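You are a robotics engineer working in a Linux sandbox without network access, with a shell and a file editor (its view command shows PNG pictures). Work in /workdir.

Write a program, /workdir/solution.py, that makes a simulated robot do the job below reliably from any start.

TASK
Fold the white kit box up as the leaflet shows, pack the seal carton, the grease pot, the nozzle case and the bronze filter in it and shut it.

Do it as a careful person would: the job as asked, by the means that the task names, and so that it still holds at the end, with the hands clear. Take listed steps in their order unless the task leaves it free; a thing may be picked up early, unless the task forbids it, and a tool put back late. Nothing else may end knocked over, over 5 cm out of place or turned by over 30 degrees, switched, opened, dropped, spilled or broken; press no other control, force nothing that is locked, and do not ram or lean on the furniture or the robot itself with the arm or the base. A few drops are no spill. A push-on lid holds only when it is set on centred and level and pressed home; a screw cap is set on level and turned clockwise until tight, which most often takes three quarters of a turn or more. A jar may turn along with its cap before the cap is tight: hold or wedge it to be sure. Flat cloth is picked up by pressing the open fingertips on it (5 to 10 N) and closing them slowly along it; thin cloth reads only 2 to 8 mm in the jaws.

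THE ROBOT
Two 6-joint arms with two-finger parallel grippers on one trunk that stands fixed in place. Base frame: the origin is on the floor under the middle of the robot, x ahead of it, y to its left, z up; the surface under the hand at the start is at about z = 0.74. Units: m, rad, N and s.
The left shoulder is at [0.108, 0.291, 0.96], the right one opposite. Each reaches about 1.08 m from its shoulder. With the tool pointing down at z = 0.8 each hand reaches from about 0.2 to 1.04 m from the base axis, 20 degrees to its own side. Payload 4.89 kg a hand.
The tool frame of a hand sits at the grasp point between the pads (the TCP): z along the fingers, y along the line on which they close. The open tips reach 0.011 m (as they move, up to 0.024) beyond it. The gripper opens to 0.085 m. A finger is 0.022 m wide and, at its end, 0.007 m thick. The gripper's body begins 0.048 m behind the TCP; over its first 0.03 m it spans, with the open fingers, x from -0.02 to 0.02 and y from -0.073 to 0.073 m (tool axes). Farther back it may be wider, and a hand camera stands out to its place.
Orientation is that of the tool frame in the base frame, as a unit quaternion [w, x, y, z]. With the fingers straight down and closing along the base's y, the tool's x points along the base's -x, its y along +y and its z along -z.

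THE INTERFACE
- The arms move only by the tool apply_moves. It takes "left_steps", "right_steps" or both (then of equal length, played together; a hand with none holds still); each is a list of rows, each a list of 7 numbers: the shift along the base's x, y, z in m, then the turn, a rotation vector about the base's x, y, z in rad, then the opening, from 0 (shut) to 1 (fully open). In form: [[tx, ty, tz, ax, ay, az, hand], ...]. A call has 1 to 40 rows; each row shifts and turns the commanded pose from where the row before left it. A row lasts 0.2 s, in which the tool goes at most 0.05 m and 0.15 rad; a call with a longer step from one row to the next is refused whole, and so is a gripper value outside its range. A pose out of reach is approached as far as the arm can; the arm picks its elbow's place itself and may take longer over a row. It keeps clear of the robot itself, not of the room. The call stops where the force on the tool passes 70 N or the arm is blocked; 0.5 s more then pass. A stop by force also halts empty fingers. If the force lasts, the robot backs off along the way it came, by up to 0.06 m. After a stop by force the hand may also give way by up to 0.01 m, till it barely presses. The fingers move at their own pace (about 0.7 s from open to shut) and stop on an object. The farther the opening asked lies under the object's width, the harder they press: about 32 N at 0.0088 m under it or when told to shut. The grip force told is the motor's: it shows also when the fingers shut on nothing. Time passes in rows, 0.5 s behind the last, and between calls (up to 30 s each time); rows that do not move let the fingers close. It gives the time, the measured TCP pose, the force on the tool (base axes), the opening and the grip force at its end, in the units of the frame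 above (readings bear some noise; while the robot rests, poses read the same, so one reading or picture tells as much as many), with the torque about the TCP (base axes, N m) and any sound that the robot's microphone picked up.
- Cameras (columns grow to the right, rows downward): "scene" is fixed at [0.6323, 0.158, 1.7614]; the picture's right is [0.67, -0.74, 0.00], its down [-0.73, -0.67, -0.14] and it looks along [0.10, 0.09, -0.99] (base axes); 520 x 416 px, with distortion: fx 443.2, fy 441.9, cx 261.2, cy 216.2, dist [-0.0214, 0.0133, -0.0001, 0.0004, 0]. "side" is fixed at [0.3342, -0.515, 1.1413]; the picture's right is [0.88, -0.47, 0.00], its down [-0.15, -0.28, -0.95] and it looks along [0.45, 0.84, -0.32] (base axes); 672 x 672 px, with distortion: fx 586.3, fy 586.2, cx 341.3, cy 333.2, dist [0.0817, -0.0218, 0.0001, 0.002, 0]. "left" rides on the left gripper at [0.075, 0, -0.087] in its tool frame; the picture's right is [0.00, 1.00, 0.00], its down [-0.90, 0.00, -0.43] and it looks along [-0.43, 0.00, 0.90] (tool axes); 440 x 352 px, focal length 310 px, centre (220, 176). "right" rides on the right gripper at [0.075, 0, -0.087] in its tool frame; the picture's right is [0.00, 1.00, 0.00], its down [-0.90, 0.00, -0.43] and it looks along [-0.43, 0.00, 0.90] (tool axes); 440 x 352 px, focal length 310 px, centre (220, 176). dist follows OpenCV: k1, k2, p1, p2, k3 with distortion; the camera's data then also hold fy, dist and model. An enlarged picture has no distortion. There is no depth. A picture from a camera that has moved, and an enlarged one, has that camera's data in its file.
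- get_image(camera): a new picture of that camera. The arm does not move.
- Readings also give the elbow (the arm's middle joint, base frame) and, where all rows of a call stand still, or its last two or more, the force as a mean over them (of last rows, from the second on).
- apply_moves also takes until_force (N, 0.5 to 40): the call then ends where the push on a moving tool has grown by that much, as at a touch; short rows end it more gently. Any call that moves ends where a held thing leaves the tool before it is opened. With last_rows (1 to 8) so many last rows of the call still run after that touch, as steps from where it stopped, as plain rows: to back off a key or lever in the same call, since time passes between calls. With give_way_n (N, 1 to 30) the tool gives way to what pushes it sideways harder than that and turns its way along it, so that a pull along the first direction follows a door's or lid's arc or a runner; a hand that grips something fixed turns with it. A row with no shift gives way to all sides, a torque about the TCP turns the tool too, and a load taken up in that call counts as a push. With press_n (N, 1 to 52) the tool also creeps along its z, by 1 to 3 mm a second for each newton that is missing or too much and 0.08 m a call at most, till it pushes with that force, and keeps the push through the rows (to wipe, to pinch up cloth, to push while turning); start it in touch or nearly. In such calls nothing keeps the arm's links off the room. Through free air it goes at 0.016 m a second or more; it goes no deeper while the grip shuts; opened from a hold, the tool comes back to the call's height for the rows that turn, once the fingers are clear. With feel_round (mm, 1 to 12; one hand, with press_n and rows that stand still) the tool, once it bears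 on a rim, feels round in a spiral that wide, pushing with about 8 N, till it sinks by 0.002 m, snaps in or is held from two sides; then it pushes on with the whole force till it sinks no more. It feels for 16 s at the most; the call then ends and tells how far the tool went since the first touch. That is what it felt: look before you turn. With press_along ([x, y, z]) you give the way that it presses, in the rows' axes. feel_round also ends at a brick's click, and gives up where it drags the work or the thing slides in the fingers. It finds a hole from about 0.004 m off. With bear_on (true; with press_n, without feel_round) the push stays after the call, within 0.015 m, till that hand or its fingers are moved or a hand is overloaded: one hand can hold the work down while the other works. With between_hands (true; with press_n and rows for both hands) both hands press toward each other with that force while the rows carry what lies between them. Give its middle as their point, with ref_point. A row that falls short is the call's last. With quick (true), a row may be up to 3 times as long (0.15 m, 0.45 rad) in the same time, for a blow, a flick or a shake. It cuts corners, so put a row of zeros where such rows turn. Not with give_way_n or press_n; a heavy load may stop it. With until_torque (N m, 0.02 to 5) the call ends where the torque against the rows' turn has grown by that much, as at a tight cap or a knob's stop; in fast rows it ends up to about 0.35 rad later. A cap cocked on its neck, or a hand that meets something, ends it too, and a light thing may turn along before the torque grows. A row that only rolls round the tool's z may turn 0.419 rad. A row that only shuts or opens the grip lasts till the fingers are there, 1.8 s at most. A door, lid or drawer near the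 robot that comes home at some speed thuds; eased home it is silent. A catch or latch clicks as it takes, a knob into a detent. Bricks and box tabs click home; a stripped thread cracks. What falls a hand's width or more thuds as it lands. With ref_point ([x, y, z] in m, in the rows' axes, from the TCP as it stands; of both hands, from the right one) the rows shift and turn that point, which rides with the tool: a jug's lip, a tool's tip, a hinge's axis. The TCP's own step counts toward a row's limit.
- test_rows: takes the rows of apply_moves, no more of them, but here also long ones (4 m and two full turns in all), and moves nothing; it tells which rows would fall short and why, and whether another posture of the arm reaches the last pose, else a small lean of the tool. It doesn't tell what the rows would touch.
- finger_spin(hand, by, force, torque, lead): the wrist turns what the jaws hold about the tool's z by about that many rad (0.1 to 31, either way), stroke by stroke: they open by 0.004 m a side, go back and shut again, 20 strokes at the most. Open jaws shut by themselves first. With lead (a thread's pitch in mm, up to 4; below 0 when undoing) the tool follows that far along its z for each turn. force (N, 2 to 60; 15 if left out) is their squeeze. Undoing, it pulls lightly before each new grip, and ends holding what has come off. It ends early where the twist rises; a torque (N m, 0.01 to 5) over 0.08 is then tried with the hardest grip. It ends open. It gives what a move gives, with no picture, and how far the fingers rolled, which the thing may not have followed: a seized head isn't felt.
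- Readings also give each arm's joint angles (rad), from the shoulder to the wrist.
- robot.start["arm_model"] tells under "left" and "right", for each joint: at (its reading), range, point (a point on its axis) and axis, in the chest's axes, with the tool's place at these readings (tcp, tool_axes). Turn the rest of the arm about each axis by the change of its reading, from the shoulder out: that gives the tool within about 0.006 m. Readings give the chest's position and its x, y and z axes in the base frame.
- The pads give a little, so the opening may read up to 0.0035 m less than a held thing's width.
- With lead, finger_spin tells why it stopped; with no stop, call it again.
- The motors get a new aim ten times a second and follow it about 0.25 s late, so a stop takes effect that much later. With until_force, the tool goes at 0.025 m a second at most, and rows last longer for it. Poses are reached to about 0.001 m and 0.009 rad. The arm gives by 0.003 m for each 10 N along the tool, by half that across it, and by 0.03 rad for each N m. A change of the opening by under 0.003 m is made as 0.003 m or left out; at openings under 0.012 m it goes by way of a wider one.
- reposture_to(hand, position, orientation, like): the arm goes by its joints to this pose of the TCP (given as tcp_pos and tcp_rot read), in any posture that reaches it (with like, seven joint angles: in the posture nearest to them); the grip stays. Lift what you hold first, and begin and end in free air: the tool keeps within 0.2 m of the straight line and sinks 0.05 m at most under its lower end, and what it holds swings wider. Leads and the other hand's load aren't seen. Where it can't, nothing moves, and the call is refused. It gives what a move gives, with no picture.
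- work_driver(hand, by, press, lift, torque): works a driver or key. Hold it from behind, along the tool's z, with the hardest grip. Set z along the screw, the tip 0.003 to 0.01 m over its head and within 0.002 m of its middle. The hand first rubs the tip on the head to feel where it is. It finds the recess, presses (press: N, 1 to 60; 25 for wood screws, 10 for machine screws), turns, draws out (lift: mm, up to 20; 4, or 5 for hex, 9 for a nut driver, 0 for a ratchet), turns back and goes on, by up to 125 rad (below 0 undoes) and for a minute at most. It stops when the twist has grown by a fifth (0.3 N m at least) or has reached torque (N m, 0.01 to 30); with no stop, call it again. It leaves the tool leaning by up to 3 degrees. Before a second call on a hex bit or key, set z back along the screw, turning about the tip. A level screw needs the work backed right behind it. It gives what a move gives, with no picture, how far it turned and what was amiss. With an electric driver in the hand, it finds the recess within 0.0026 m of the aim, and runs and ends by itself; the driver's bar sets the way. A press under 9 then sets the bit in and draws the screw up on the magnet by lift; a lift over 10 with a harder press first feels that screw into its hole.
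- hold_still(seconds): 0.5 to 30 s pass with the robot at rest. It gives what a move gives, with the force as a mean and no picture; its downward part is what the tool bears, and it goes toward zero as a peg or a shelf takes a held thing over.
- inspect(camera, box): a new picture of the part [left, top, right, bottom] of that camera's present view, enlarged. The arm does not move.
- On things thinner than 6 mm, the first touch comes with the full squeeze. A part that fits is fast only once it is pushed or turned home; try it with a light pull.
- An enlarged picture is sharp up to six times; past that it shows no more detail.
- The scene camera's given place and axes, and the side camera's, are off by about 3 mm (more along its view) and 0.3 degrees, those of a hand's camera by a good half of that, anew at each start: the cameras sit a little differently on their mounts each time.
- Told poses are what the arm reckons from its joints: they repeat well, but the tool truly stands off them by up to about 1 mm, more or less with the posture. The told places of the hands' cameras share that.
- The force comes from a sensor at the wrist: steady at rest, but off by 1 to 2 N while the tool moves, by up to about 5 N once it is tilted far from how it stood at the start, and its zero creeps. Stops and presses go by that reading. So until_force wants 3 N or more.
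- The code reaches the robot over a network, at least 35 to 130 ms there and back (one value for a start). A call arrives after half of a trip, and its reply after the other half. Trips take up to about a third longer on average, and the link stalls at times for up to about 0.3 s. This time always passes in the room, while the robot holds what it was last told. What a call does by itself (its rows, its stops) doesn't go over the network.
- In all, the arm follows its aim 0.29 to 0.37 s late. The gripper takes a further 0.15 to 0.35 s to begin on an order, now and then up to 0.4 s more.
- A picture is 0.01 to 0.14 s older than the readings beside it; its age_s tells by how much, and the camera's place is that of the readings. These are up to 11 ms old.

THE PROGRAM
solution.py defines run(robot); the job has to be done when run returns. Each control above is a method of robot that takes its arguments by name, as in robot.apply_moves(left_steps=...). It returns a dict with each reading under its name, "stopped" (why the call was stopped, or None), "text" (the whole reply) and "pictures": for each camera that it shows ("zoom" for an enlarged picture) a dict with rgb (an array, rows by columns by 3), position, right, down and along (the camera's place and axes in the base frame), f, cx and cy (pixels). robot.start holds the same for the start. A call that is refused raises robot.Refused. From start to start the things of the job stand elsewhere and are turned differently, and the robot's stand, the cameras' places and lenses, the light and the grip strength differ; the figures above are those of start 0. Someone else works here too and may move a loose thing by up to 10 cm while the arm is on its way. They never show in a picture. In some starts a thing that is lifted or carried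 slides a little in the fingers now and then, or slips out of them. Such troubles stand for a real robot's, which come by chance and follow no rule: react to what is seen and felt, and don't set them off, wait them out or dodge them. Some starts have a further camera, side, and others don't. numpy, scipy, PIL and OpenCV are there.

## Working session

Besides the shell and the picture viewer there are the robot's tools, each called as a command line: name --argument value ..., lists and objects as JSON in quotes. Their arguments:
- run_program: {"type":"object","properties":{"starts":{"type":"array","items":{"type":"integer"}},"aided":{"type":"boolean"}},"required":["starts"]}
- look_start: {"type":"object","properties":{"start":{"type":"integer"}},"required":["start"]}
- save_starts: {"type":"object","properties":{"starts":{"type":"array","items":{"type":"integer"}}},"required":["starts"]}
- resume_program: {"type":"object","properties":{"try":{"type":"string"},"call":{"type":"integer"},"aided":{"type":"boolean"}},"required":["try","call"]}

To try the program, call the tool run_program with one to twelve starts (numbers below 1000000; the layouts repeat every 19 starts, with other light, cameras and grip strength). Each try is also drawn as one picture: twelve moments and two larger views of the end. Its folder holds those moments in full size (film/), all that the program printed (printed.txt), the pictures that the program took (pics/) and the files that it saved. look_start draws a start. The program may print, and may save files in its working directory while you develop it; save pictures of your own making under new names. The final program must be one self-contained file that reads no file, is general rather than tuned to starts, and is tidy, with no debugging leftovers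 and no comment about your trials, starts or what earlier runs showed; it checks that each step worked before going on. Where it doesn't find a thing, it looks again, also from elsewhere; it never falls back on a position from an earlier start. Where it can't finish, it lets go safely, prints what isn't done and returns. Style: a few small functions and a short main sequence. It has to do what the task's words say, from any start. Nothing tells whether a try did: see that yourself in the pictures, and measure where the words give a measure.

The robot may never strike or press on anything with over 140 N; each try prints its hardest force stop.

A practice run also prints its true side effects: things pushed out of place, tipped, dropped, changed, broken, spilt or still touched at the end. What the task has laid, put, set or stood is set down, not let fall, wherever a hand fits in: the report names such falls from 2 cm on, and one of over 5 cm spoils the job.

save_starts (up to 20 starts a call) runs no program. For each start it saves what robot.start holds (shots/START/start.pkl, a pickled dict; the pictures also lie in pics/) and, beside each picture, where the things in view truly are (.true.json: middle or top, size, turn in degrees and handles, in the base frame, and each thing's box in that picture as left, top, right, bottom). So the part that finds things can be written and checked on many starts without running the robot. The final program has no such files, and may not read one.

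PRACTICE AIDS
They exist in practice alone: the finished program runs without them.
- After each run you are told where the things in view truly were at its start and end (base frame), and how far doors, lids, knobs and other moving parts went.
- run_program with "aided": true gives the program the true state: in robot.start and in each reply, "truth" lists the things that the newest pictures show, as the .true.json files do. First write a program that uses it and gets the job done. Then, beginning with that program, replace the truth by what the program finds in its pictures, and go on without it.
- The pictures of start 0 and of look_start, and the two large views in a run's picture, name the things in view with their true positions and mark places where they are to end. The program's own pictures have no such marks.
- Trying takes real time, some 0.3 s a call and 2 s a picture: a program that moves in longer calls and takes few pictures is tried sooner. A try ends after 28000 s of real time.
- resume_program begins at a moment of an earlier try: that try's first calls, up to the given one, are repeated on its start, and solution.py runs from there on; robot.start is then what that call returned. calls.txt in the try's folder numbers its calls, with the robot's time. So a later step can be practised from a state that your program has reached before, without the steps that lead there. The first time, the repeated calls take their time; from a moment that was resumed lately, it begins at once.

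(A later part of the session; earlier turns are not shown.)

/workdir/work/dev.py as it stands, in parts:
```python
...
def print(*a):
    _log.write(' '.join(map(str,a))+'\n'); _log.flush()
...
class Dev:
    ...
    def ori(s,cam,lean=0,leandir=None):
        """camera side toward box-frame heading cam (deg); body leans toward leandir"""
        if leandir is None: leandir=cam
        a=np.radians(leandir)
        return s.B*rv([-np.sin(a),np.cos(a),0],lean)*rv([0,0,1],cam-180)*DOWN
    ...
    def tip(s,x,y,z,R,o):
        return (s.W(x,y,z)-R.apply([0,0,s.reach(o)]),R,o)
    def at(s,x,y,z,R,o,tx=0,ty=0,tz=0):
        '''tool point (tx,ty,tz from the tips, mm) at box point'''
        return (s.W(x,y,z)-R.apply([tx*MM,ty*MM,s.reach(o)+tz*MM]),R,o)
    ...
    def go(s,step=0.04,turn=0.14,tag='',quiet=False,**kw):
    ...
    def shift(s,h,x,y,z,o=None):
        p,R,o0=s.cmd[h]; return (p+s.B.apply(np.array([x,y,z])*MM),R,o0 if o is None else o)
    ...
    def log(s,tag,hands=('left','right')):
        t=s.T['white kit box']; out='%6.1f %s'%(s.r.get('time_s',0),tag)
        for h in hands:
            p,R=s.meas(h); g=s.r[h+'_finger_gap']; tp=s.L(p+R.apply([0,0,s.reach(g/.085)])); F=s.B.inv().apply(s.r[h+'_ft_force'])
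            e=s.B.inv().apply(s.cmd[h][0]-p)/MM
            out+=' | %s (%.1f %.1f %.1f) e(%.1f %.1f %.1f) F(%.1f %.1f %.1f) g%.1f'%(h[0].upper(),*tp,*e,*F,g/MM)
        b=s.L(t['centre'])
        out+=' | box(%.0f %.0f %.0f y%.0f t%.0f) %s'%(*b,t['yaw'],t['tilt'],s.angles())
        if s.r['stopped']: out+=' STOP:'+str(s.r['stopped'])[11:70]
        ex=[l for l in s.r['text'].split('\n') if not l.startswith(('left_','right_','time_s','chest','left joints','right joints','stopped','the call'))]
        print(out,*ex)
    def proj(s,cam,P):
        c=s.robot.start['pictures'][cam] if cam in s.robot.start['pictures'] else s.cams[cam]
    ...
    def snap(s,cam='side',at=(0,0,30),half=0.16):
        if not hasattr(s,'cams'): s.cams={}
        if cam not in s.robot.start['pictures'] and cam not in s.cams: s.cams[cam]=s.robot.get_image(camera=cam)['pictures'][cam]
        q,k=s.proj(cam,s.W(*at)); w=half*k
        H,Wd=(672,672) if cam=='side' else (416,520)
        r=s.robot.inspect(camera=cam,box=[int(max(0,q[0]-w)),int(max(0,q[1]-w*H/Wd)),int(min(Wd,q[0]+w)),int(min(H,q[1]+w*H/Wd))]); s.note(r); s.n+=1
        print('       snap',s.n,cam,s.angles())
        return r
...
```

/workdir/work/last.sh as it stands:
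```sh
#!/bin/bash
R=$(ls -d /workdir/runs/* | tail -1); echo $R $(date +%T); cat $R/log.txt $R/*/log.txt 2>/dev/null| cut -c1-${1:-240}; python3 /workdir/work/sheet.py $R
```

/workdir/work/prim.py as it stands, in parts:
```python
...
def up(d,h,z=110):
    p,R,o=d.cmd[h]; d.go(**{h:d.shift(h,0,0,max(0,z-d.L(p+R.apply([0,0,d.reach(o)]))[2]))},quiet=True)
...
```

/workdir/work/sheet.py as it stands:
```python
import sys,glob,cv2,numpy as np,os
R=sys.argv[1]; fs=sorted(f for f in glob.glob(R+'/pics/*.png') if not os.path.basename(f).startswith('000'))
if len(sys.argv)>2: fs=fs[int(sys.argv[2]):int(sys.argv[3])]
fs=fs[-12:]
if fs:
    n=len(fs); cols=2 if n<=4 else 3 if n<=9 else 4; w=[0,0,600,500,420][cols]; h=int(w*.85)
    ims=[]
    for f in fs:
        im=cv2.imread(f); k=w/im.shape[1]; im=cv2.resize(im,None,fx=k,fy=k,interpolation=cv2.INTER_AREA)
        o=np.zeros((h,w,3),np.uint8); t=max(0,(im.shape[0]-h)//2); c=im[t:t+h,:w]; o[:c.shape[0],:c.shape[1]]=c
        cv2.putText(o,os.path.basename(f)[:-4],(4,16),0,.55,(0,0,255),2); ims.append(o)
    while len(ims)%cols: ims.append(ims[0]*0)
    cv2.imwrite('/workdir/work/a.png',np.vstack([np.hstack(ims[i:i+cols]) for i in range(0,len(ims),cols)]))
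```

resume_program --try "015_start6" --call 68 --aided true

```text
start 6: the program ran to its end; ended at 173 s after 19 calls; force stops 0; side effects: kit box is still touched; picture: runs/018_start6/film.png
truly, at the start (base frame, m): white kit box middle [0.507, 0.195, 0.741], turned -90.0 degrees; seal carton middle [0.558, 0.423, 0.749], turned 97.0 degrees; white kit box inside top [0.509, 0.195, 0.743], turned -90.0 degrees; grease pot middle [0.456, 0.372, 0.75], turned 35.0 degrees; nozzle case middle [0.618, 0.023, 0.749], turned -130.0 degrees; bronze filter middle [0.458, 0.002, 0.751], turned -62.0 degrees; blue flush bottle middle [0.453, -0.074, 0.782], turned 22.0 degrees; green primer bottle middle [0.453, -0.132, 0.777], turned 22.0 degrees; white kit box left side middle [0.506, 0.303, 0.741], turned to 0.0 degrees (shut 90.0, open 0.0); white kit box left front ear middle [0.414, 0.302, 0.741], turned to -0.0 degrees (shut 90.0, open 0.0); white kit box right back ear middle [0.598, 0.088, 0.741], turned to 0.0 degrees (shut 90.0, open 0.0); white kit box right side middle [0.508, 0.087, 0.741], turned to 0.0 degrees (shut 90.0, open 0.0); yellow oil bottle middle [0.453, -0.19, 0.779], turned 22.0 degrees; white kit box left back ear middle [0.597, 0.304, 0.741], turned to 0.0 degrees (shut 90.0, open 0.0); black caddy middle [0.635, -0.19, 0.753], turned 0.0 degrees; white kit box right lid wing middle [0.687, 0.099, 0.741], turned to 0.0 degrees (shut 90.0, open 0.0)
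truly, at the end (base frame, m): white kit box middle [0.511, 0.196, 0.741], turned -90.0 degrees; seal carton middle [0.558, 0.423, 0.749], turned 97.0 degrees; white kit box inside top [0.513, 0.196, 0.743], turned -90.0 degrees; grease pot middle [0.456, 0.372, 0.75], turned 35.0 degrees; nozzle case middle [0.618, 0.023, 0.749], turned -130.0 degrees; bronze filter middle [0.458, 0.002, 0.751], turned -62.0 degrees; white kit box left back ear middle [0.572, 0.266, 0.769], turned to 101.3 degrees (shut 90.0, open 0.0); white kit box back wall middle [0.602, 0.197, 0.741], turned to 0.2 degrees (shut 90.0, open 0.0); white kit box inner wall middle [0.381, 0.195, 0.776], turned to 0.7 degrees (shut 90.0, open 0.0); white kit box left side middle [0.511, 0.289, 0.762], turned to 73.6 degrees (shut 90.0, open 0.0); white kit box right back ear middle [0.576, 0.125, 0.77], turned to 93.8 degrees (shut 90.0, open 0.0); white kit box wall top middle [0.4, 0.195, 0.762], turned to 10.4 degrees (shut 90.0, open 0.0); white kit box left front ear middle [0.448, 0.263, 0.77], turned to 95.2 degrees (shut 90.0, open 0.0); white kit box right side middle [0.512, 0.102, 0.762], turned to 68.5 degrees (shut 90.0, open 0.0); white kit box front wall middle [0.423, 0.196, 0.751], turned to 25.2 degrees (shut 90.0, open 0.0); white kit box right front ear middle [0.449, 0.127, 0.771], turned to 95.2 degrees (shut 90.0, open 0.0)
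truly, parts that move: white kit box left side turns from 90 (shut) to 0 (open) degrees: 0 at the start, 0 to 73.6 on the way, 73.6 at the end; white kit box left front ear turns from 90 (shut) to 0 (open) degrees: -0 at the start, -0 to 95.2 on the way, 95.2 at the end; white kit box right back ear turns from 90 (shut) to 0 (open) degrees: 0 at the start, 0 to 93.8 on the way, 93.8 at the end; white kit box right side turns from 90 (shut) to 0 (open) degrees: 0 at the start, 0 to 68.5 on the way, 68.5 at the end; white kit box left back ear turns from 90 (shut) to 0 (open) degrees: 0 at the start, 0 to 101.3 on the way, 101.3 at the end; white kit box right lid wing turns from 90 (shut) to 0 (open) degrees: 0 at the start, 0 to 0 on the way, 0 at the end; white kit box right front ear turns from 90 (shut) to 0 (open) degrees: 95.3 at the start, 95.2 to 95.3 on the way, 95.2 at the end; white kit box inner wall turns from 90 (shut) to 0 (open) degrees: -0 at the start, -0.7 to 14.1 on the way, 0.7 at the end
```

```bash
cd /workdir; work/last.sh
```

```text
/workdir/runs/018_start6 07:20:30
 147.1 pre | L (20.9 4.1 129.4) e(1.0 0.9 0.7) F(0.2 -0.5 1.1) g0.0 | R (-176.3 0.7 130.1) e(1.2 -0.7 -0.1) F(-0.1 -0.2 -0.2) g0.0 | box(0 0 1 y-89 t0) LBE=101 RBE=94 LS=74 LFE=95 RS=68 RFE=95
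 152.5 held | L (20.6 3.3 7.5) e(0.0 0.0 0.0) F(3.3 9.2 28.0) g0.0 | R (-176.7 0.8 130.6) e(1.6 -0.7 -0.6) F(0.0 0.0 -0.8) g0.0 | box(0 0 1 y-89 t0) LBE=101 LS=74 RBE=94 LFE=95 RS=68 RFE=95
  bite cmd 88.0 -3.0 at 90.2 -2.0 F 1.1 0.0 LBE=101 LS=74 RBE=94 LFE=95 RS=68 RFE=95 [0.51, 0.197, 0.741] 
  bite cmd 84.0 -3.0 at 89.5 -2.7 F 10.1 0.2 LBE=101 LS=74 RBE=94 LFE=95 RS=68 RFE=95 [0.51, 0.197, 0.741] 
  bite cmd 82.7 -3.0 at 89.2 -3.2 F 12.4 0.1 IW=-1 LBE=101 LS=74 RBE=94 LFE=95 RS=68 RFE=95 [0.511, 0.197, 0.741] 
  arc8 cmd 81.3 9.3 at 87.5 9.3 F 11.8 0.6 IW=4 WT=4 LBE=101 FW=3 LS=74 RBE=94 LFE=95 RS=68 RFE=95 [0.511, 0.197, 0.741] 
  arc16 cmd 78.1 21.3 at 83.1 21.2 F 10.4 1.0 IW=9 WT=10 LBE=101 FW=6 LS=74 RBE=94 LFE=95 RS=68 RFE=95 [0.511, 0.197, 0.741] 
  arc24 cmd 73.4 32.6 at 77.9 33.5 F 8.0 1.4 IW=13 WT=14 LBE=101 FW=12 LS=74 RBE=94 LFE=95 RS=68 RFE=95 [0.511, 0.197, 0.741] 
  arc32 cmd 67.2 43.1 at 71.0 44.0 F 5.8 1.7 IW=14 WT=19 LBE=101 FW=17 LS=74 RBE=94 LFE=95 RS=68 RFE=95 [0.511, 0.196, 0.741] 
  arc40 cmd 59.9 52.7 at 63.1 53.2 F 4.4 0.8 IW=14 WT=25 LBE=101 FW=22 LS=74 RBE=94 LFE=95 RS=68 RFE=95 [0.511, 0.196, 0.741] 
  arc50 cmd 49.2 63.4 at 51.7 64.0 F 4.1 1.0 IW=13 WT=26 LBE=101 LS=74 FW=32 RBE=94 LFE=95 RS=68 RFE=95 [0.511, 0.196, 0.741] 
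  arc60 cmd 36.8 72.1 at 38.8 73.2 F 3.3 0.8 IW=11 WT=26 LBE=101 LS=74 FW=44 RBE=94 LFE=95 RFE=95 RS=68 [0.511, 0.196, 0.741] 
  arc70 cmd 23.1 78.5 at 25.0 79.3 F 1.8 0.0 IW=9 WT=22 LBE=101 LS=74 FW=58 RBE=94 LFE=95 RFE=95 RS=68 [0.511, 0.196, 0.741] 
       snap 17 side IW=9 WT=22 LBE=101 LS=74 FW=58 RBE=94 LFE=95 RFE=95 RS=68
  rest cmd 105.0 60.0 at 106.0 61.1 F -0.3 0.5 LBE=101 IW=1 LS=74 RBE=94 WT=10 LFE=95 RS=68 FW=25 RFE=95 [0.511, 0.196, 0.741] 
```

```bash
cd /workdir; tail -3 runs/018_start6/calls.txt; cat > work/e1.py <<'E'
def main(robot):
    d=Dev(robot); h='right'
    for k in ('left','right'): d.cmd[k][2]=0
    def I(x,z,lean=0,o=0,y=-10,t=6.5):
        """point t mm outside the +X finger's pad face, at its tip"""
        R=d.ori(-90,lean,180); sg=np.sign(d.B.inv().apply(R.apply([0,1,0]))[0])
        return d.at(x,y,z,R,o,0,sg*(t+o*42.5))
    def O(x,z,o,y=-10,lean=0):
        R=d.ori(-90,lean,180); sg=np.sign(d.B.inv().apply(R.apply([0,1,0]))[0])
        return d.at(x,y,z,R,o,0,-sg*(o*42.5))
    d.go(right=[I(-165,28,t=13)],quiet=True)
    d.go(right=[I(-69-90*np.cos(a),90*np.sin(a)-21,t=13) for a in np.radians([37,50,65,80])],step=.012,tag='80')
    for ph,ln in ((90,3),(70,6),(50,10),(30,10),(10,10)):
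        a=np.radians(ph); d.go(right=I(-66+30*np.cos(a)-2*np.sin(a)-6*np.sin(a)**2,46+30*np.sin(a)+2*np.cos(a)-4*np.sin(a),ln),step=.008,tag='roll%d'%ph)
    d.snap('side',(-40,0,30),0.12)
    d.go(right=I(-34,46,10),step=.008,tag='down')
    d.snap('side',(-40,0,30),0.12)
E
cat work/dev.py work/prim.py work/e1.py > solution.py
```

```text
85 170.1 s get_image
86 170.2 s inspect
87 172.8 s apply_moves
```

resume_program --try "018_start6" --call 87 --aided true

```text
start 6: the program ran to its end; ended at 183 s after 11 calls; force stops 0; side effects: kit box is still touched; kit box inner is still touched; picture: runs/019_start6/film.png
truly, at the start (base frame, m): white kit box middle [0.507, 0.195, 0.741], turned -90.0 degrees; seal carton middle [0.558, 0.423, 0.749], turned 97.0 degrees; white kit box inside top [0.509, 0.195, 0.743], turned -90.0 degrees; grease pot middle [0.456, 0.372, 0.75], turned 35.0 degrees; nozzle case middle [0.618, 0.023, 0.749], turned -130.0 degrees; bronze filter middle [0.458, 0.002, 0.751], turned -62.0 degrees; blue flush bottle middle [0.453, -0.074, 0.782], turned 22.0 degrees; green primer bottle middle [0.453, -0.132, 0.777], turned 22.0 degrees; white kit box left side middle [0.506, 0.303, 0.741], turned to 0.0 degrees (shut 90.0, open 0.0); white kit box left front ear middle [0.414, 0.302, 0.741], turned to -0.0 degrees (shut 90.0, open 0.0); white kit box right back ear middle [0.598, 0.088, 0.741], turned to 0.0 degrees (shut 90.0, open 0.0); white kit box right side middle [0.508, 0.087, 0.741], turned to 0.0 degrees (shut 90.0, open 0.0); yellow oil bottle middle [0.453, -0.19, 0.779], turned 22.0 degrees; white kit box left back ear middle [0.597, 0.304, 0.741], turned to 0.0 degrees (shut 90.0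, open 0.0); black caddy middle [0.635, -0.19, 0.753], turned 0.0 degrees; white kit box right lid wing middle [0.687, 0.099, 0.741], turned to 0.0 degrees (shut 90.0, open 0.0)
truly, at the end (base frame, m): white kit box middle [0.511, 0.196, 0.741], turned -90.0 degrees; seal carton middle [0.558, 0.423, 0.749], turned 97.0 degrees; grease pot middle [0.456, 0.372, 0.75], turned 35.0 degrees; nozzle case middle [0.618, 0.023, 0.749], turned -130.0 degrees; bronze filter middle [0.458, 0.002, 0.751], turned -62.0 degrees; white kit box inner wall middle [0.48, 0.196, 0.791], turned to 10.4 degrees (shut 90.0, open 0.0); white kit box wall top middle [0.456, 0.196, 0.784], turned to 50.7 degrees (shut 90.0, open 0.0); white kit box front wall middle [0.448, 0.196, 0.762], turned to 105.0 degrees (shut 90.0, open 0.0); white kit box left back ear middle [0.572, 0.269, 0.77], turned to 101.3 degrees (shut 90.0, open 0.0); white kit box back wall middle [0.602, 0.197, 0.741], turned to 0.2 degrees (shut 90.0, open 0.0); white kit box right front ear middle [0.468, 0.116, 0.767], turned to 144.1 degrees (shut 90.0, open 0.0); white kit box left side middle [0.511, 0.29, 0.762], turned to 68.6 degrees (shut 90.0, open 0.0); white kit box right back ear middle [0.576, 0.125, 0.77], turned to 93.8 degrees (shut 90.0, open 0.0); white kit box left front ear middle [0.468, 0.277, 0.767], turned to 148.7 degrees (shut 90.0, open 0.0); white kit box right side middle [0.512, 0.101, 0.762], turned to 67.8 degrees (shut 90.0, open 0.0); white kit box lid middle [0.687, 0.197, 0.742], turned to -0.1 degrees (shut 90.0, open 0.0)
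truly, parts that move: white kit box left side turns from 90 (shut) to 0 (open) degrees: 0 at the start, 0 to 73.6 on the way, 68.6 at the end; white kit box left front ear turns from 90 (shut) to 0 (open) degrees: -0 at the start, -0 to 148.8 on the way, 148.7 at the end; white kit box right back ear turns from 90 (shut) to 0 (open) degrees: 0 at the start, 0 to 93.8 on the way, 93.8 at the end; white kit box right side turns from 90 (shut) to 0 (open) degrees: 0 at the start, 0 to 68.5 on the way, 67.8 at the end; white kit box left back ear turns from 90 (shut) to 0 (open) degrees: 0 at the start, 0 to 101.3 on the way, 101.3 at the end; white kit box right lid wing turns from 90 (shut) to 0 (open) degrees: 0 at the start, 0 to 0 on the way, 0 at the end; white kit box right front ear turns from 90 (shut) to 0 (open) degrees: 95.3 at the start, 95.2 to 144.1 on the way, 144.1 at the end; white kit box inner wall turns from 90 (shut) to 0 (open) degrees: -0 at the start, -0.7 to 14.1 on the way, 10.4 at the end
```

```bash
cd /workdir; work/last.sh
```

```text
/workdir/runs/019_start6 07:21:46
 176.2 80 | R (-98.8 -10.2 67.4) e(1.1 0.2 0.2) F(-2.1 -0.1 -1.0) g0.0 | box(0 0 1 y-90 t0) IW=6 WT=18 LBE=101 FW=68 LS=74 RBE=94 RFE=95 LFE=95 RS=68
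 177.6 roll90 | R (-81.5 -9.7 70.9) e(0.9 -0.3 0.7) F(-1.7 0.1 -0.3) g0.0 | box(0 0 1 y-90 t0) IW=5 WT=18 LBE=101 FW=80 LS=74 RFE=95 RBE=94 LFE=95 RS=68
 178.7 roll70 | R (-69.6 -9.9 70.2) e(0.2 0.0 0.2) F(-1.9 0.6 0.0) g0.0 | box(0 0 1 y-90 t0) IW=5 WT=18 LBE=101 FW=88 LS=74 RFE=95 RBE=94 LFE=95 RS=68
 179.8 roll50 | R (-58.9 -10.2 67.0) e(0.6 0.2 -0.9) F(-2.0 -0.1 1.4) g0.0 | box(0 0 1 y-90 t0) IW=6 WT=19 LBE=101 FW=95 RFE=104 LS=74 RBE=94 LFE=108 RS=68
 181.0 roll30 | R (-50.0 -9.9 62.2) e(1.1 -0.1 -2.6) F(-1.9 0.3 4.7) g0.0 | box(0 0 1 y-90 t0) IW=9 WT=26 FW=99 LBE=101 RFE=120 LS=72 RBE=94 LFE=130 RS=68
 182.1 roll10 | R (-43.6 -9.9 55.1) e(0.2 -0.1 -3.7) F(-0.9 -0.2 7.0) g0.0 | box(0 0 1 y-90 t0) IW=10 WT=37 FW=104 LBE=101 RFE=140 LS=70 RBE=94 LFE=148 RS=67
       snap 8 side IW=10 WT=37 FW=104 LBE=101 RFE=140 LS=70 RBE=94 LFE=148 RS=67
 183.3 down | R (-40.0 -10.0 49.5) e(-0.4 0.0 -4.6) F(-1.3 -1.4 9.1) g0.0 | box(0 0 1 y-90 t0) IW=10 WT=51 FW=105 LBE=101 RFE=144 LS=69 RBE=94 LFE=149 RS=68
       snap 10 side IW=10 WT=51 FW=105 LBE=101 RFE=144 LS=69 RBE=94 LFE=149 RS=68
```

View /workdir/work/a.png

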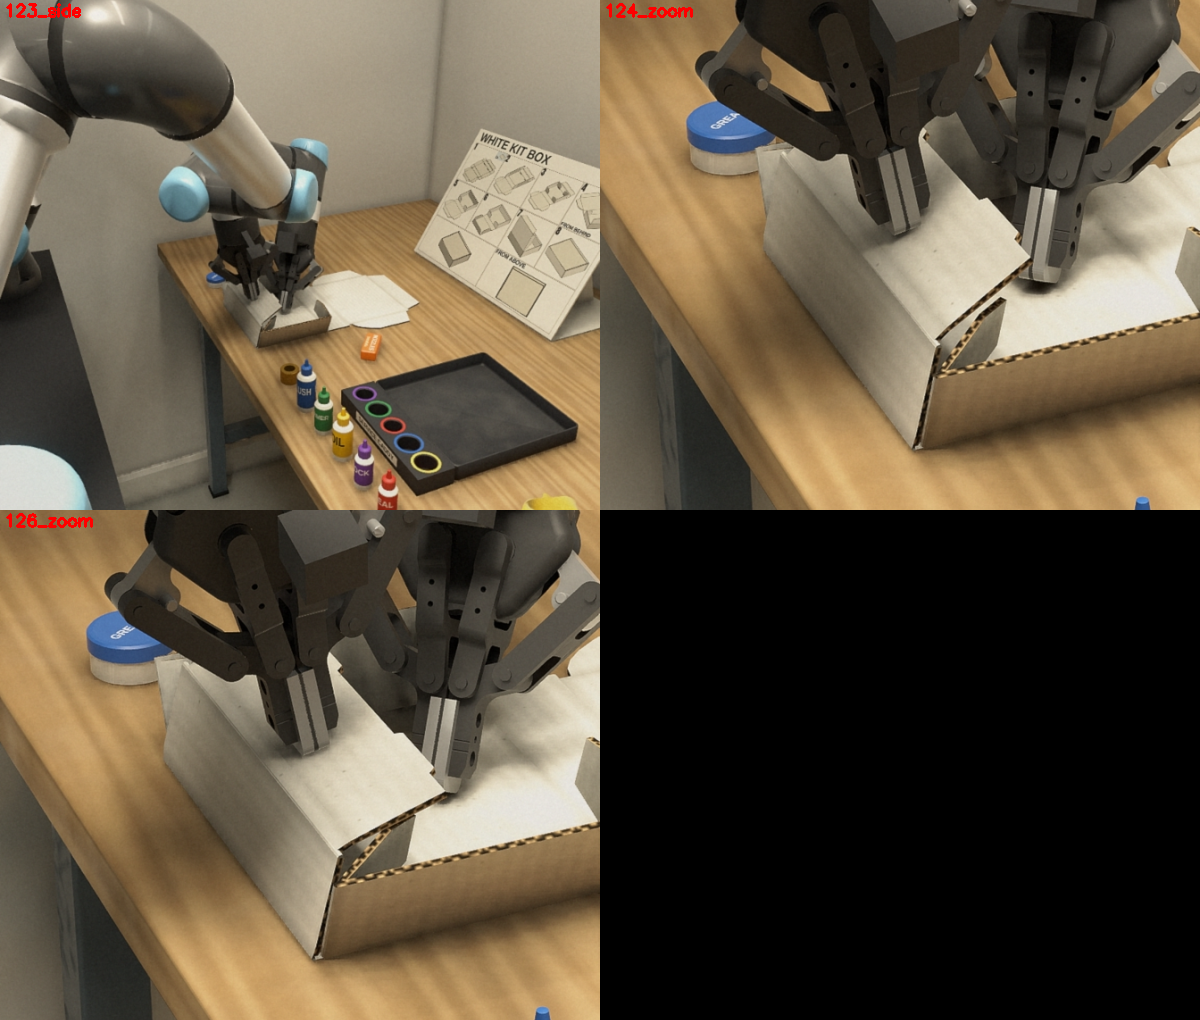

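```bash
cd /workdir; tail -1 runs/019_start6/calls.txt; cat > work/fw.py <<'E'
def fI(d,x,z,lean=0,o=0,y=-10,t=6.5):
    """point t mm outside the +X finger's pad face, at its tip"""
    R=d.ori(-90,lean,180); sg=np.sign(d.B.inv().apply(R.apply([0,1,0]))[0])
    return d.at(x,y,z,R,o,0,sg*(t+o*42.5))
def fO(d,x,z,o,y=-10,lean=0):
    R=d.ori(-90,lean,180); sg=np.sign(d.B.inv().apply(R.apply([0,1,0]))[0])
    return d.at(x,y,z,R,o,0,-sg*(o*42.5))
E
cat > work/e1.py <<'E'
def main(robot):
    d=Dev(robot); h='right'
    for k in ('left','right'): d.cmd[k][2]=0
    d.go(right=[fI(d,-30,46,10,o) for o in (.1,.2,.3,.42)],step=.004,tag='open')
    d.go(right=fO(d,-72,42,.42),step=.004,turn=.05,tag='upright')
    for z,g in ((36,35),(30,33),(25,30),(20,26),(17,21),(14,16),(12,12)):
        d.go(right=[fO(d,-72,z,g/85)]*2,step=.004,tag='z%d g%d'%(z,g))
        if z in(30,17): d.snap('side',(-40,0,30),0.12)
    d.go(right=[d.tip(-65.5,-10,10,d.ori(-90),0)]*3,tag='pinch')
    d.snap('side',(-40,0,30),0.12)
E
cat work/dev.py work/prim.py work/fw.py work/e1.py > solution.py
```

```text
98 183.4 s inspect
```

resume_program --try "019_start6" --call 98 --aided true

```text
start 6: the program ran to its end; ended at 200 s after 14 calls; force stops 0; side effects: kit box is still touched; kit box front is still touched; kit box inner is still touched; picture: runs/020_start6/film.png
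truly, at the start (base frame, m): white kit box middle [0.507, 0.195, 0.741], turned -90.0 degrees; seal carton middle [0.558, 0.423, 0.749], turned 97.0 degrees; white kit box inside top [0.509, 0.195, 0.743], turned -90.0 degrees; grease pot middle [0.456, 0.372, 0.75], turned 35.0 degrees; nozzle case middle [0.618, 0.023, 0.749], turned -130.0 degrees; bronze filter middle [0.458, 0.002, 0.751], turned -62.0 degrees; blue flush bottle middle [0.453, -0.074, 0.782], turned 22.0 degrees; green primer bottle middle [0.453, -0.132, 0.777], turned 22.0 degrees; white kit box left side middle [0.506, 0.303, 0.741], turned to 0.0 degrees (shut 90.0, open 0.0); white kit box left front ear middle [0.414, 0.302, 0.741], turned to -0.0 degrees (shut 90.0, open 0.0); white kit box right back ear middle [0.598, 0.088, 0.741], turned to 0.0 degrees (shut 90.0, open 0.0); white kit box right side middle [0.508, 0.087, 0.741], turned to 0.0 degrees (shut 90.0, open 0.0); yellow oil bottle middle [0.453, -0.19, 0.779], turned 22.0 degrees; white kit box left back ear middle [0.597, 0.304, 0.741], turned to 0.0 degrees (shut 90.0, open 0.0); black caddy middle [0.635, -0.19, 0.753], turned 0.0 degrees; white kit box right lid wing middle [0.687, 0.099, 0.741], turned to 0.0 degrees (shut 90.0, open 0.0)
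truly, at the end (base frame, m): white kit box middle [0.511, 0.196, 0.741], turned -90.0 degrees; white kit box inside top [0.512, 0.196, 0.743], turned -90.0 degrees; grease pot middle [0.456, 0.372, 0.75], turned 35.0 degrees; nozzle case middle [0.618, 0.023, 0.749], turned -130.0 degrees; bronze filter middle [0.458, 0.002, 0.751], turned -62.0 degrees; white kit box wall top middle [0.443, 0.196, 0.781], turned to 155.6 degrees (shut 90.0, open 0.0); white kit box front wall middle [0.441, 0.196, 0.763], turned to 89.3 degrees (shut 90.0, open 0.0); white kit box inner wall middle [0.457, 0.196, 0.762], turned to -13.3 degrees (shut 90.0, open 0.0); white kit box back wall middle [0.601, 0.196, 0.741], turned to 0.2 degrees (shut 90.0, open 0.0); white kit box left back ear middle [0.571, 0.271, 0.771], turned to 101.3 degrees (shut 90.0, open 0.0); white kit box right front ear middle [0.471, 0.105, 0.764], turned to 164.2 degrees (shut 90.0, open 0.0); white kit box left side middle [0.51, 0.292, 0.761], turned to 62.8 degrees (shut 90.0, open 0.0); white kit box right back ear middle [0.575, 0.121, 0.772], turned to 93.8 degrees (shut 90.0, open 0.0); white kit box left front ear middle [0.471, 0.286, 0.764], turned to 164.8 degrees (shut 90.0, open 0.0); white kit box right side middle [0.511, 0.099, 0.76], turned to 61.2 degrees (shut 90.0, open 0.0); white kit box lid middle [0.687, 0.197, 0.742], turned to -0.1 degrees (shut 90.0, open 0.0)
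truly, parts that move: white kit box left side turns from 90 (shut) to 0 (open) degrees: 0 at the start, 0 to 73.6 on the way, 62.8 at the end; white kit box left front ear turns from 90 (shut) to 0 (open) degrees: -0 at the start, -0 to 171.2 on the way, 164.8 at the end; white kit box right back ear turns from 90 (shut) to 0 (open) degrees: 0 at the start, 0 to 93.8 on the way, 93.8 at the end; white kit box right side turns from 90 (shut) to 0 (open) degrees: 0 at the start, 0 to 68.5 on the way, 61.2 at the end; white kit box left back ear turns from 90 (shut) to 0 (open) degrees: 0 at the start, 0 to 101.3 on the way, 101.3 at the end; white kit box right lid wing turns from 90 (shut) to 0 (open) degrees: 0 at the start, 0 to 0 on the way, 0 at the end; white kit box back wall turns from 90 (shut) to 0 (open) degrees: 0.2 at the start, 0.2 to 0.2 on the way, 0.2 at the end; white kit box inner wall turns from 90 (shut) to 0 (open) degrees: 0.7 at the start, -13.3 to 10.4 on the way, -13.3 at the end
```

```bash
cd /workdir; work/last.sh
```

```text
/workdir/runs/020_start6 07:23:42
 185.7 open | R (-54.1 -9.8 40.6) e(0.2 -0.1 1.2) F(0.5 -1.4 7.0) g36.0 | box(0 0 1 y-90 t0) WT=64 IW=8 FW=108 LBE=101 RFE=155 LS=65 RBE=94 LFE=155 RS=65
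 187.3 upright | R (-53.9 -10.0 39.9) e(-0.2 0.0 2.1) F(0.7 -0.4 7.0) g36.0 | box(0 0 1 y-90 t0) WT=74 IW=8 FW=109 LBE=101 RFE=161 LS=63 RBE=94 LFE=161 RS=63
 188.6 z36 g35 | R (-54.4 -10.0 33.8) e(-0.1 0.0 2.3) F(1.2 0.6 7.6) g36.0 | box(0 0 1 y-90 t0) WT=89 FW=110 IW=8 LBE=101 LS=62 RFE=167 RBE=94 LFE=167 RS=62
 189.9 z30 g33 | R (-54.9 -10.0 28.7) e(-0.5 0.0 1.3) F(0.7 0.2 8.0) g33.2 | box(0 0 1 y-90 t0) WT=105 FW=110 IW=8 LBE=101 LS=62 RFE=171 RBE=94 LFE=171 RS=61
       snap 5 side WT=105 FW=110 IW=8 LBE=101 LS=62 RFE=171 RBE=94 LFE=171 RS=61
 191.5 z25 g30 | R (-55.3 -10.1 26.0) e(-1.4 0.2 -0.9) F(3.6 -1.8 10.6) g31.2 | box(0 0 1 y-90 t0) WT=113 FW=110 IW=7 LBE=101 RFE=171 LS=61 RBE=94 LFE=171 RS=61
 192.8 z20 g26 | R (-54.7 -9.9 25.6) e(-3.9 -0.1 -5.5) F(6.0 -3.3 20.4) g27.2 | box(0 0 1 y-90 t0) WT=118 FW=109 IW=3 LBE=101 RFE=171 LS=61 RBE=94 LFE=171 RS=61
 194.0 z17 g21 | R (-56.0 -9.9 25.8) e(-4.8 -0.2 -8.7) F(10.0 -4.0 26.1) g22.8 | box(0 0 1 y-90 t0) WT=126 FW=105 LBE=101 RFE=170 LS=62 RBE=94 LFE=170 RS=61
       snap 9 side WT=126 FW=105 LBE=101 RFE=170 LS=62 RBE=94 LFE=170 RS=61
 195.9 z14 g16 | R (-57.8 -9.5 25.2) e(-5.4 -0.5 -11.2) F(9.6 -6.5 32.5) g18.0 | box(0 0 1 y-90 t0) WT=134 FW=99 IW=-1 LBE=101 RFE=168 LS=62 RBE=94 LFE=168 RS=61
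 197.7 z12 g12 | R (-61.7 -9.4 25.6) e(-3.6 -0.6 -13.6) F(3.7 -6.9 38.3) g15.9 | box(0 0 1 y-90 t0) WT=145 FW=93 IW=-6 LBE=101 RFE=166 LS=63 RBE=94 LFE=166 RS=61
 199.8 pinch | R (-64.1 -9.2 25.4) e(-1.0 -0.8 -15.5) F(-4.1 -7.8 43.1) g14.4 | box(0 0 1 y-90 t0) WT=156 FW=89 IW=-13 LBE=101 RFE=164 LS=63 RBE=94 LFE=165 RS=61
       snap 13 side WT=156 FW=89 IW=-13 LBE=101 RFE=164 LS=63 RBE=94 LFE=165 RS=61
```

```bash
cd /workdir; cat > work/e1.py <<'E'
def main(robot):
    d=Dev(robot); h='right'
    for k in ('left','right'): d.cmd[k][2]=0
    up(d,'left',75)
    R=d.ori(4,0)
    d.go(left=[d.tip(61,0,80,R,1)]*3,tag='above')
    d.go(left=d.tip(61,0,25,R,1),until_force=12,step=.005,tag='ears')
    d.go(left=[d.shift('left',0,0,0)]*5,press_n=15,bear_on=True,tag='press')
    d.snap('side',(0,0,30),0.14)
    d.go(right=[fI(d,-165,28,t=13)],quiet=True)
    d.go(right=[fI(d,-69-90*np.cos(a),90*np.sin(a)-21,t=13) for a in np.radians([37,50,65,80])],step=.012,tag='80')
    for ph,ln in ((90,0),(70,0),(50,0),(30,0),(10,0)):
        a=np.radians(ph); d.go(right=fI(d,-66+30*np.cos(a)-2*np.sin(a)-6*np.sin(a)**2,46+30*np.sin(a)+2*np.cos(a)-4*np.sin(a),ln),step=.008,tag='roll%d'%ph)
    d.go(right=fI(d,-34,45,0),step=.008,tag='down')
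    d.snap('side',(-40,0,30),0.12)
    d.go(right=[fI(d,-30,45,0,o) for o in (.1,.2,.3,.42)],step=.004,tag='open')
    d.go(right=fO(d,-72,42,.42),step=.004,turn=.05,tag='upright')
    for z,g in ((36,35),(30,33),(25,30),(20,26),(17,21),(14,16),(12,12)):
        d.go(right=[fO(d,-72,z,g/85)]*2,step=.004,tag='z%d g%d'%(z,g))
        if z in(30,17): d.snap('side',(-40,0,30),0.12)
    d.go(right=[d.tip(-65.5,-10,10,d.ori(-90),0)]*3,tag='pinch')
    d.snap('side',(-40,0,30),0.12)
E
cat work/dev.py work/prim.py work/fw.py work/e1.py > solution.py
```

```text
(no output)
```

resume_program --try "018_start6" --call 87 --aided true

```text
start 6: the program ran to its end; ended at 206 s after 28 calls; force stops 0; side effects: kit box right back ear is still touched; kit box left back ear is still touched; picture: runs/021_start6/film.png
truly, at the start (base frame, m): white kit box middle [0.507, 0.195, 0.741], turned -90.0 degrees; seal carton middle [0.558, 0.423, 0.749], turned 97.0 degrees; white kit box inside top [0.509, 0.195, 0.743], turned -90.0 degrees; grease pot middle [0.456, 0.372, 0.75], turned 35.0 degrees; nozzle case middle [0.618, 0.023, 0.749], turned -130.0 degrees; bronze filter middle [0.458, 0.002, 0.751], turned -62.0 degrees; blue flush bottle middle [0.453, -0.074, 0.782], turned 22.0 degrees; green primer bottle middle [0.453, -0.132, 0.777], turned 22.0 degrees; white kit box left side middle [0.506, 0.303, 0.741], turned to 0.0 degrees (shut 90.0, open 0.0); white kit box left front ear middle [0.414, 0.302, 0.741], turned to -0.0 degrees (shut 90.0, open 0.0); white kit box right back ear middle [0.598, 0.088, 0.741], turned to 0.0 degrees (shut 90.0, open 0.0); white kit box right side middle [0.508, 0.087, 0.741], turned to 0.0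 degrees (shut 90.0, open 0.0); yellow oil bottle middle [0.453, -0.19, 0.779], turned 22.0 degrees; white kit box left back ear middle [0.597, 0.304, 0.741], turned to 0.0 degrees (shut 90.0, open 0.0); black caddy middle [0.635, -0.19, 0.753], turned 0.0 degrees; white kit box right lid wing middle [0.687, 0.099, 0.741], turned to 0.0 degrees (shut 90.0, open 0.0)
truly, at the end (base frame, m): white kit box middle [0.512, 0.193, 0.741], turned -90.0 degrees; seal carton middle [0.558, 0.423, 0.749], turned 97.0 degrees; white kit box inside top [0.514, 0.193, 0.743], turned -90.0 degrees; grease pot middle [0.456, 0.372, 0.75], turned 35.0 degrees; nozzle case middle [0.618, 0.023, 0.749], turned -130.0 degrees; bronze filter middle [0.458, 0.002, 0.751], turned -62.0 degrees; white kit box inner wall middle [0.383, 0.192, 0.778], turned to 1.3 degrees (shut 90.0, open 0.0); white kit box back wall middle [0.603, 0.193, 0.741], turned to 0.1 degrees (shut 90.0, open 0.0); white kit box wall top middle [0.401, 0.192, 0.762], turned to 14.7 degrees (shut 90.0, open 0.0); white kit box left back ear middle [0.574, 0.254, 0.762], turned to 99.4 degrees (shut 90.0, open 0.0); white kit box right back ear middle [0.576, 0.131, 0.762], turned to 94.3 degrees (shut 90.0, open 0.0); white kit box front wall middle [0.423, 0.192, 0.751], turned to 25.2 degrees (shut 90.0, open 0.0); white kit box left side middle [0.512, 0.278, 0.763], turned to 92.2 degrees (shut 90.0, open 0.0); white kit box right side middle [0.512, 0.107, 0.763], turned to 92.1 degrees (shut 90.0, open 0.0); white kit box right front ear middle [0.449, 0.134, 0.762], turned to 95.2 degrees (shut 90.0, open 0.0); white kit box left front ear middle [0.449, 0.251, 0.762], turned to 95.1 degrees (shut 90.0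, open 0.0)
truly, parts that move: white kit box left side turns from 90 (shut) to 0 (open) degrees: 0 at the start, 0 to 92.2 on the way, 92.2 at the end; white kit box left front ear turns from 90 (shut) to 0 (open) degrees: -0 at the start, -0 to 95.2 on the way, 95.1 at the end; white kit box right back ear turns from 90 (shut) to 0 (open) degrees: 0 at the start, 0 to 94.3 on the way, 94.3 at the end; white kit box right side turns from 90 (shut) to 0 (open) degrees: 0 at the start, 0 to 92.1 on the way, 92.1 at the end; white kit box left back ear turns from 90 (shut) to 0 (open) degrees: 0 at the start, 0 to 101.3 on the way, 99.4 at the end; white kit box right lid wing turns from 90 (shut) to 0 (open) degrees: 0 at the start, 0 to 0 on the way, 0 at the end; white kit box back wall turns from 90 (shut) to 0 (open) degrees: 0.2 at the start, 0 to 0.2 on the way, 0.1 at the end; white kit box inner wall turns from 90 (shut) to 0 (open) degrees: 0.7 at the start, 0.7 to 12.8 on the way, 1.3 at the end
```

```bash
cd /workdir; work/last.sh
```

```text
/workdir/runs/021_start6 07:25:09
 176.4 above | L (55.5 -2.2 69.6) e(5.4 2.3 10.4) F(-0.2 -0.2 0.7) g85.3 | box(0 0 1 y-90 t0) IW=1 RBE=94 LBE=101 WT=10 FW=25 RS=68 LS=74 RFE=95
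 179.3 ears | L (56.6 -2.2 27.8) e(0.0 0.0 0.0) F(-0.4 -0.4 4.0) g87.2 | box(0 -3 1 y-90 t0) LBE=100 RBE=94 IW=1 WT=10 LS=91 RS=91 FW=25 LFE=95 STOP:row 11 (left hand): the force on the tool changed by as muc
 181.0 press | L (57.3 -2.3 26.0) e(0.0 0.0 0.0) F(0.0 -0.4 15.1) g88.0 | box(0 -3 1 y-90 t0) LBE=99 RBE=94 IW=1 WT=10 LS=92 RS=92 FW=25 LFE=95
       snap 5 side LBE=99 RBE=94 IW=1 WT=10 LS=92 RS=92 FW=25 LFE=95
 184.1 80 | R (-141.0 -10.0 47.2) e(43.3 0.0 20.4) F(-2.4 0.1 0.7) g0.0 | box(1 -3 1 y-90 t0) IW=4 WT=15 LBE=99 RBE=94 FW=40 LS=92 RS=92 RFE=95 LFE=95 right hand out of reach, approached as far as the arm can: row 6 (row 6: the arm would me
 185.1 roll90 | R (-140.6 -10.1 47.2) e(60.0 0.1 24.8) F(-2.5 -0.1 1.2) g0.0 | box(1 -3 1 y-90 t0) IW=4 WT=15 LBE=99 RBE=94 FW=40 LS=92 RS=92 RFE=95 LFE=95 right hand out of reach, approached as far as the arm can: row 1 (row 1: the arm wou
 186.0 roll70 | R (-140.5 -10.2 47.2) e(71.0 0.2 23.9) F(-2.3 0.0 1.1) g0.0 | box(1 -3 1 y-90 t0) IW=4 WT=15 LBE=99 RBE=94 FW=40 LS=92 RS=92 RFE=95 LFE=95 right hand out of reach, approached as far as the arm can: row 1 (row 1: the arm woul
 186.9 roll50 | R (-140.5 -10.2 47.1) e(82.1 0.2 20.1) F(-2.3 -0.5 1.0) g0.0 | box(1 -3 1 y-90 t0) IW=4 WT=15 LBE=99 RBE=94 FW=40 LS=92 RS=92 RFE=95 LFE=95 right hand out of reach, approached as far as the arm can: row 1 (row 1: the arm wou
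 188.1 roll30 | R (-140.5 -10.2 47.1) e(91.4 0.2 13.6) F(-2.2 -0.2 1.2) g0.0 | box(1 -3 1 y-90 t0) IW=4 WT=15 LBE=99 RBE=94 FW=40 LS=92 RS=92 RFE=95 LFE=95 right hand out of reach, approached as far as the arm can: row 1 (row 1: the arm wou
 189.0 roll10 | R (-140.5 -10.2 47.1) e(96.9 0.2 5.4) F(-2.0 -0.4 0.7) g0.0 | box(1 -3 1 y-90 t0) IW=4 WT=15 LBE=99 RBE=94 FW=40 LS=92 RS=92 RFE=95 LFE=95 right hand out of reach, approached as far as the arm can: row 1 (row 1: the arm woul
 189.9 down | R (-140.3 -10.3 47.3) e(99.7 0.3 -2.3) F(-2.2 -0.2 0.9) g0.0 | box(1 -3 1 y-90 t0) IW=4 WT=15 LBE=99 RBE=94 FW=40 LS=92 RS=92 RFE=95 LFE=95 right hand out of reach, approached as far as the arm can: row 1 (row 1: the arm would
       snap 14 side IW=4 WT=15 LBE=99 RBE=94 FW=40 LS=92 RS=92 RFE=95 LFE=95
 192.8 open | R (-153.6 -10.0 47.2) e(99.2 0.0 -2.2) F(-1.0 -0.5 0.4) g36.0 | box(1 -3 1 y-90 t0) IW=4 LBE=99 WT=16 RBE=94 FW=44 LS=92 RS=92 RFE=95 LFE=95
 193.7 upright | R (-154.4 -9.9 44.5) e(100.2 0.0 -2.5) F(-2.3 -0.1 1.3) g36.0 | box(1 -3 1 y-90 t0) IW=4 LBE=99 WT=16 RBE=94 FW=43 LS=92 RS=92 RFE=95 LFE=95
 195.1 z36 g35 | R (-155.2 -9.8 40.5) e(100.8 -0.1 -4.4) F(-6.1 -1.2 6.7) g35.6 | box(1 -3 1 y-90 t0) IW=9 WT=23 LBE=99 RBE=94 FW=35 LS=92 RS=92 RFE=95 LFE=95
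 196.4 z30 g33 | R (-156.5 -10.0 34.4) e(101.2 -0.1 -4.6) F(-7.0 -1.7 7.1) g31.6 | box(1 -3 1 y-90 t0) IW=13 WT=30 LBE=99 RBE=94 FW=26 LS=92 RS=92 RFE=95 LFE=95
       snap 19 side IW=13 WT=30 LBE=99 RBE=94 FW=26 LS=92 RS=92 RFE=95 LFE=95
 197.9 z25 g30 | R (-157.3 -10.2 27.9) e(100.4 0.1 -2.7) F(-3.5 -0.7 3.0) g32.0 | box(1 -3 1 y-90 t0) IW=7 WT=26 LBE=99 RBE=94 FW=32 LS=92 RS=92 RFE=95 LFE=95
 199.3 z20 g26 | R (-159.3 -9.6 23.6) e(100.4 -0.4 -3.6) F(-4.0 -2.0 3.5) g25.6 | box(1 -3 1 y-90 t0) IW=6 WT=25 LBE=99 RBE=94 FW=29 LS=92 RS=92 RFE=95 LFE=95
 201.1 z17 g21 | R (-161.1 -10.0 19.6) e(99.8 0.0 -2.6) F(-3.0 -0.6 2.8) g20.0 | box(1 -3 1 y-90 t0) IW=5 WT=22 LBE=99 RBE=94 FW=27 LS=92 RS=92 RFE=95 LFE=95
       snap 23 side IW=5 WT=22 LBE=99 RBE=94 FW=27 LS=92 RS=92 RFE=95 LFE=95
 202.3 z14 g16 | R (-164.1 -10.2 15.7) e(100.0 0.2 -1.6) F(-1.8 -0.2 1.4) g15.9 | box(1 -3 1 y-90 t0) IW=3 WT=18 LBE=99 RBE=94 FW=26 LS=92 RS=92 RFE=95 LFE=95
 204.1 z12 g12 | R (-165.9 -10.2 13.7) e(99.8 0.2 -1.7) F(0.3 -0.3 -0.5) g12.0 | box(1 -3 1 y-90 t0) IW=1 WT=15 LBE=99 RBE=94 FW=25 LS=92 RS=92 RFE=95 LFE=95
 205.5 pinch | R (-165.4 -9.3 11.9) e(99.8 -0.7 -1.9) F(0.5 -0.2 0.1) g0.0 | box(1 -3 1 y-90 t0) IW=1 WT=15 LBE=99 RBE=94 FW=25 LS=92 RS=92 RFE=95 LFE=95
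       snap 27 side IW=1 WT=15 LBE=99 RBE=94 FW=25 LS=92 RS=92 RFE=95 LFE=95
```

```bash
cd /workdir; sed -n '1p;5p' runs/021_start6/log.txt | cut -c150-; cat runs/021_start6/printed.txt | head
```

```text
5 right hand out of reach, approached as far as the arm can: row 6 (row 6: the arm would meet the other arm; short by 0.012 m and 0.0 rad)
```

View /workdir/work/a.png

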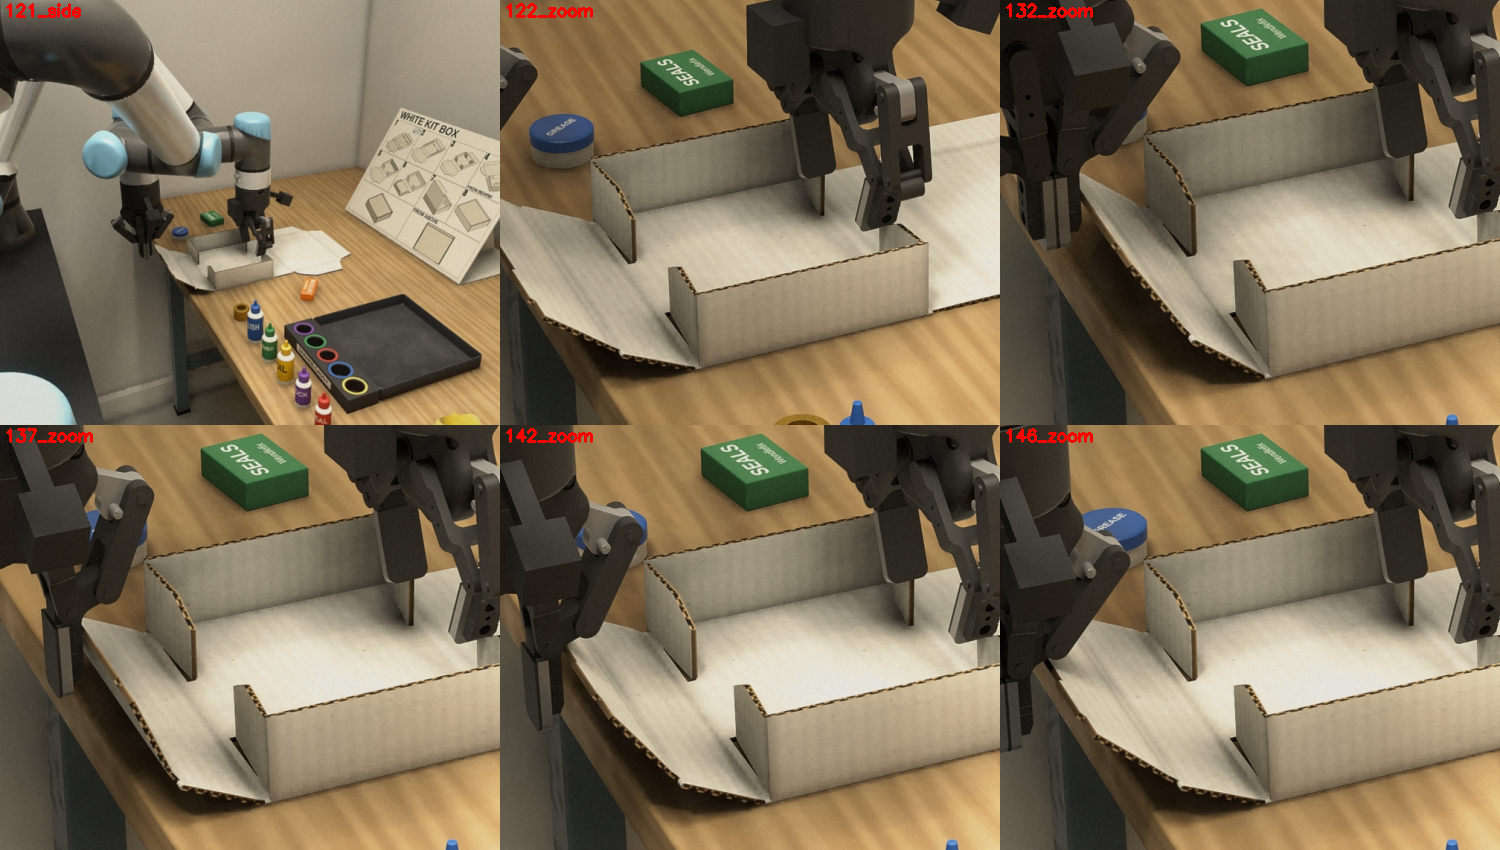

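```bash
cd /workdir; python3 - <<'E'
s=open('work/e1.py').read()
s=s.replace("R=d.ori(4,0)","R=d.ori(12,25)").replace("d.tip(61,0,80,R,1)","d.tip(56,0,80,R,1)").replace("d.tip(61,0,25,R,1)","d.tip(56,0,20,R,1)")
s=s.replace("ph,ln in ((90,0),(70,0),(50,0),(30,0),(10,0))","ph,ln in ((90,0),(70,0),(50,0),(30,0),(10,0))")
open('work/e1.py','w').write(s)
s=open('work/dev.py').read()
s=s.replace("print(out,*ex)","print(out,*ex)\n        if any('out of reach' in l for l in ex) and getattr(s,'strict',True): raise RuntimeError('reach')")
open('work/dev.py','w').write(s)
E
cat work/dev.py work/prim.py work/fw.py work/e1.py > solution.py
```

```text
(no output)
```

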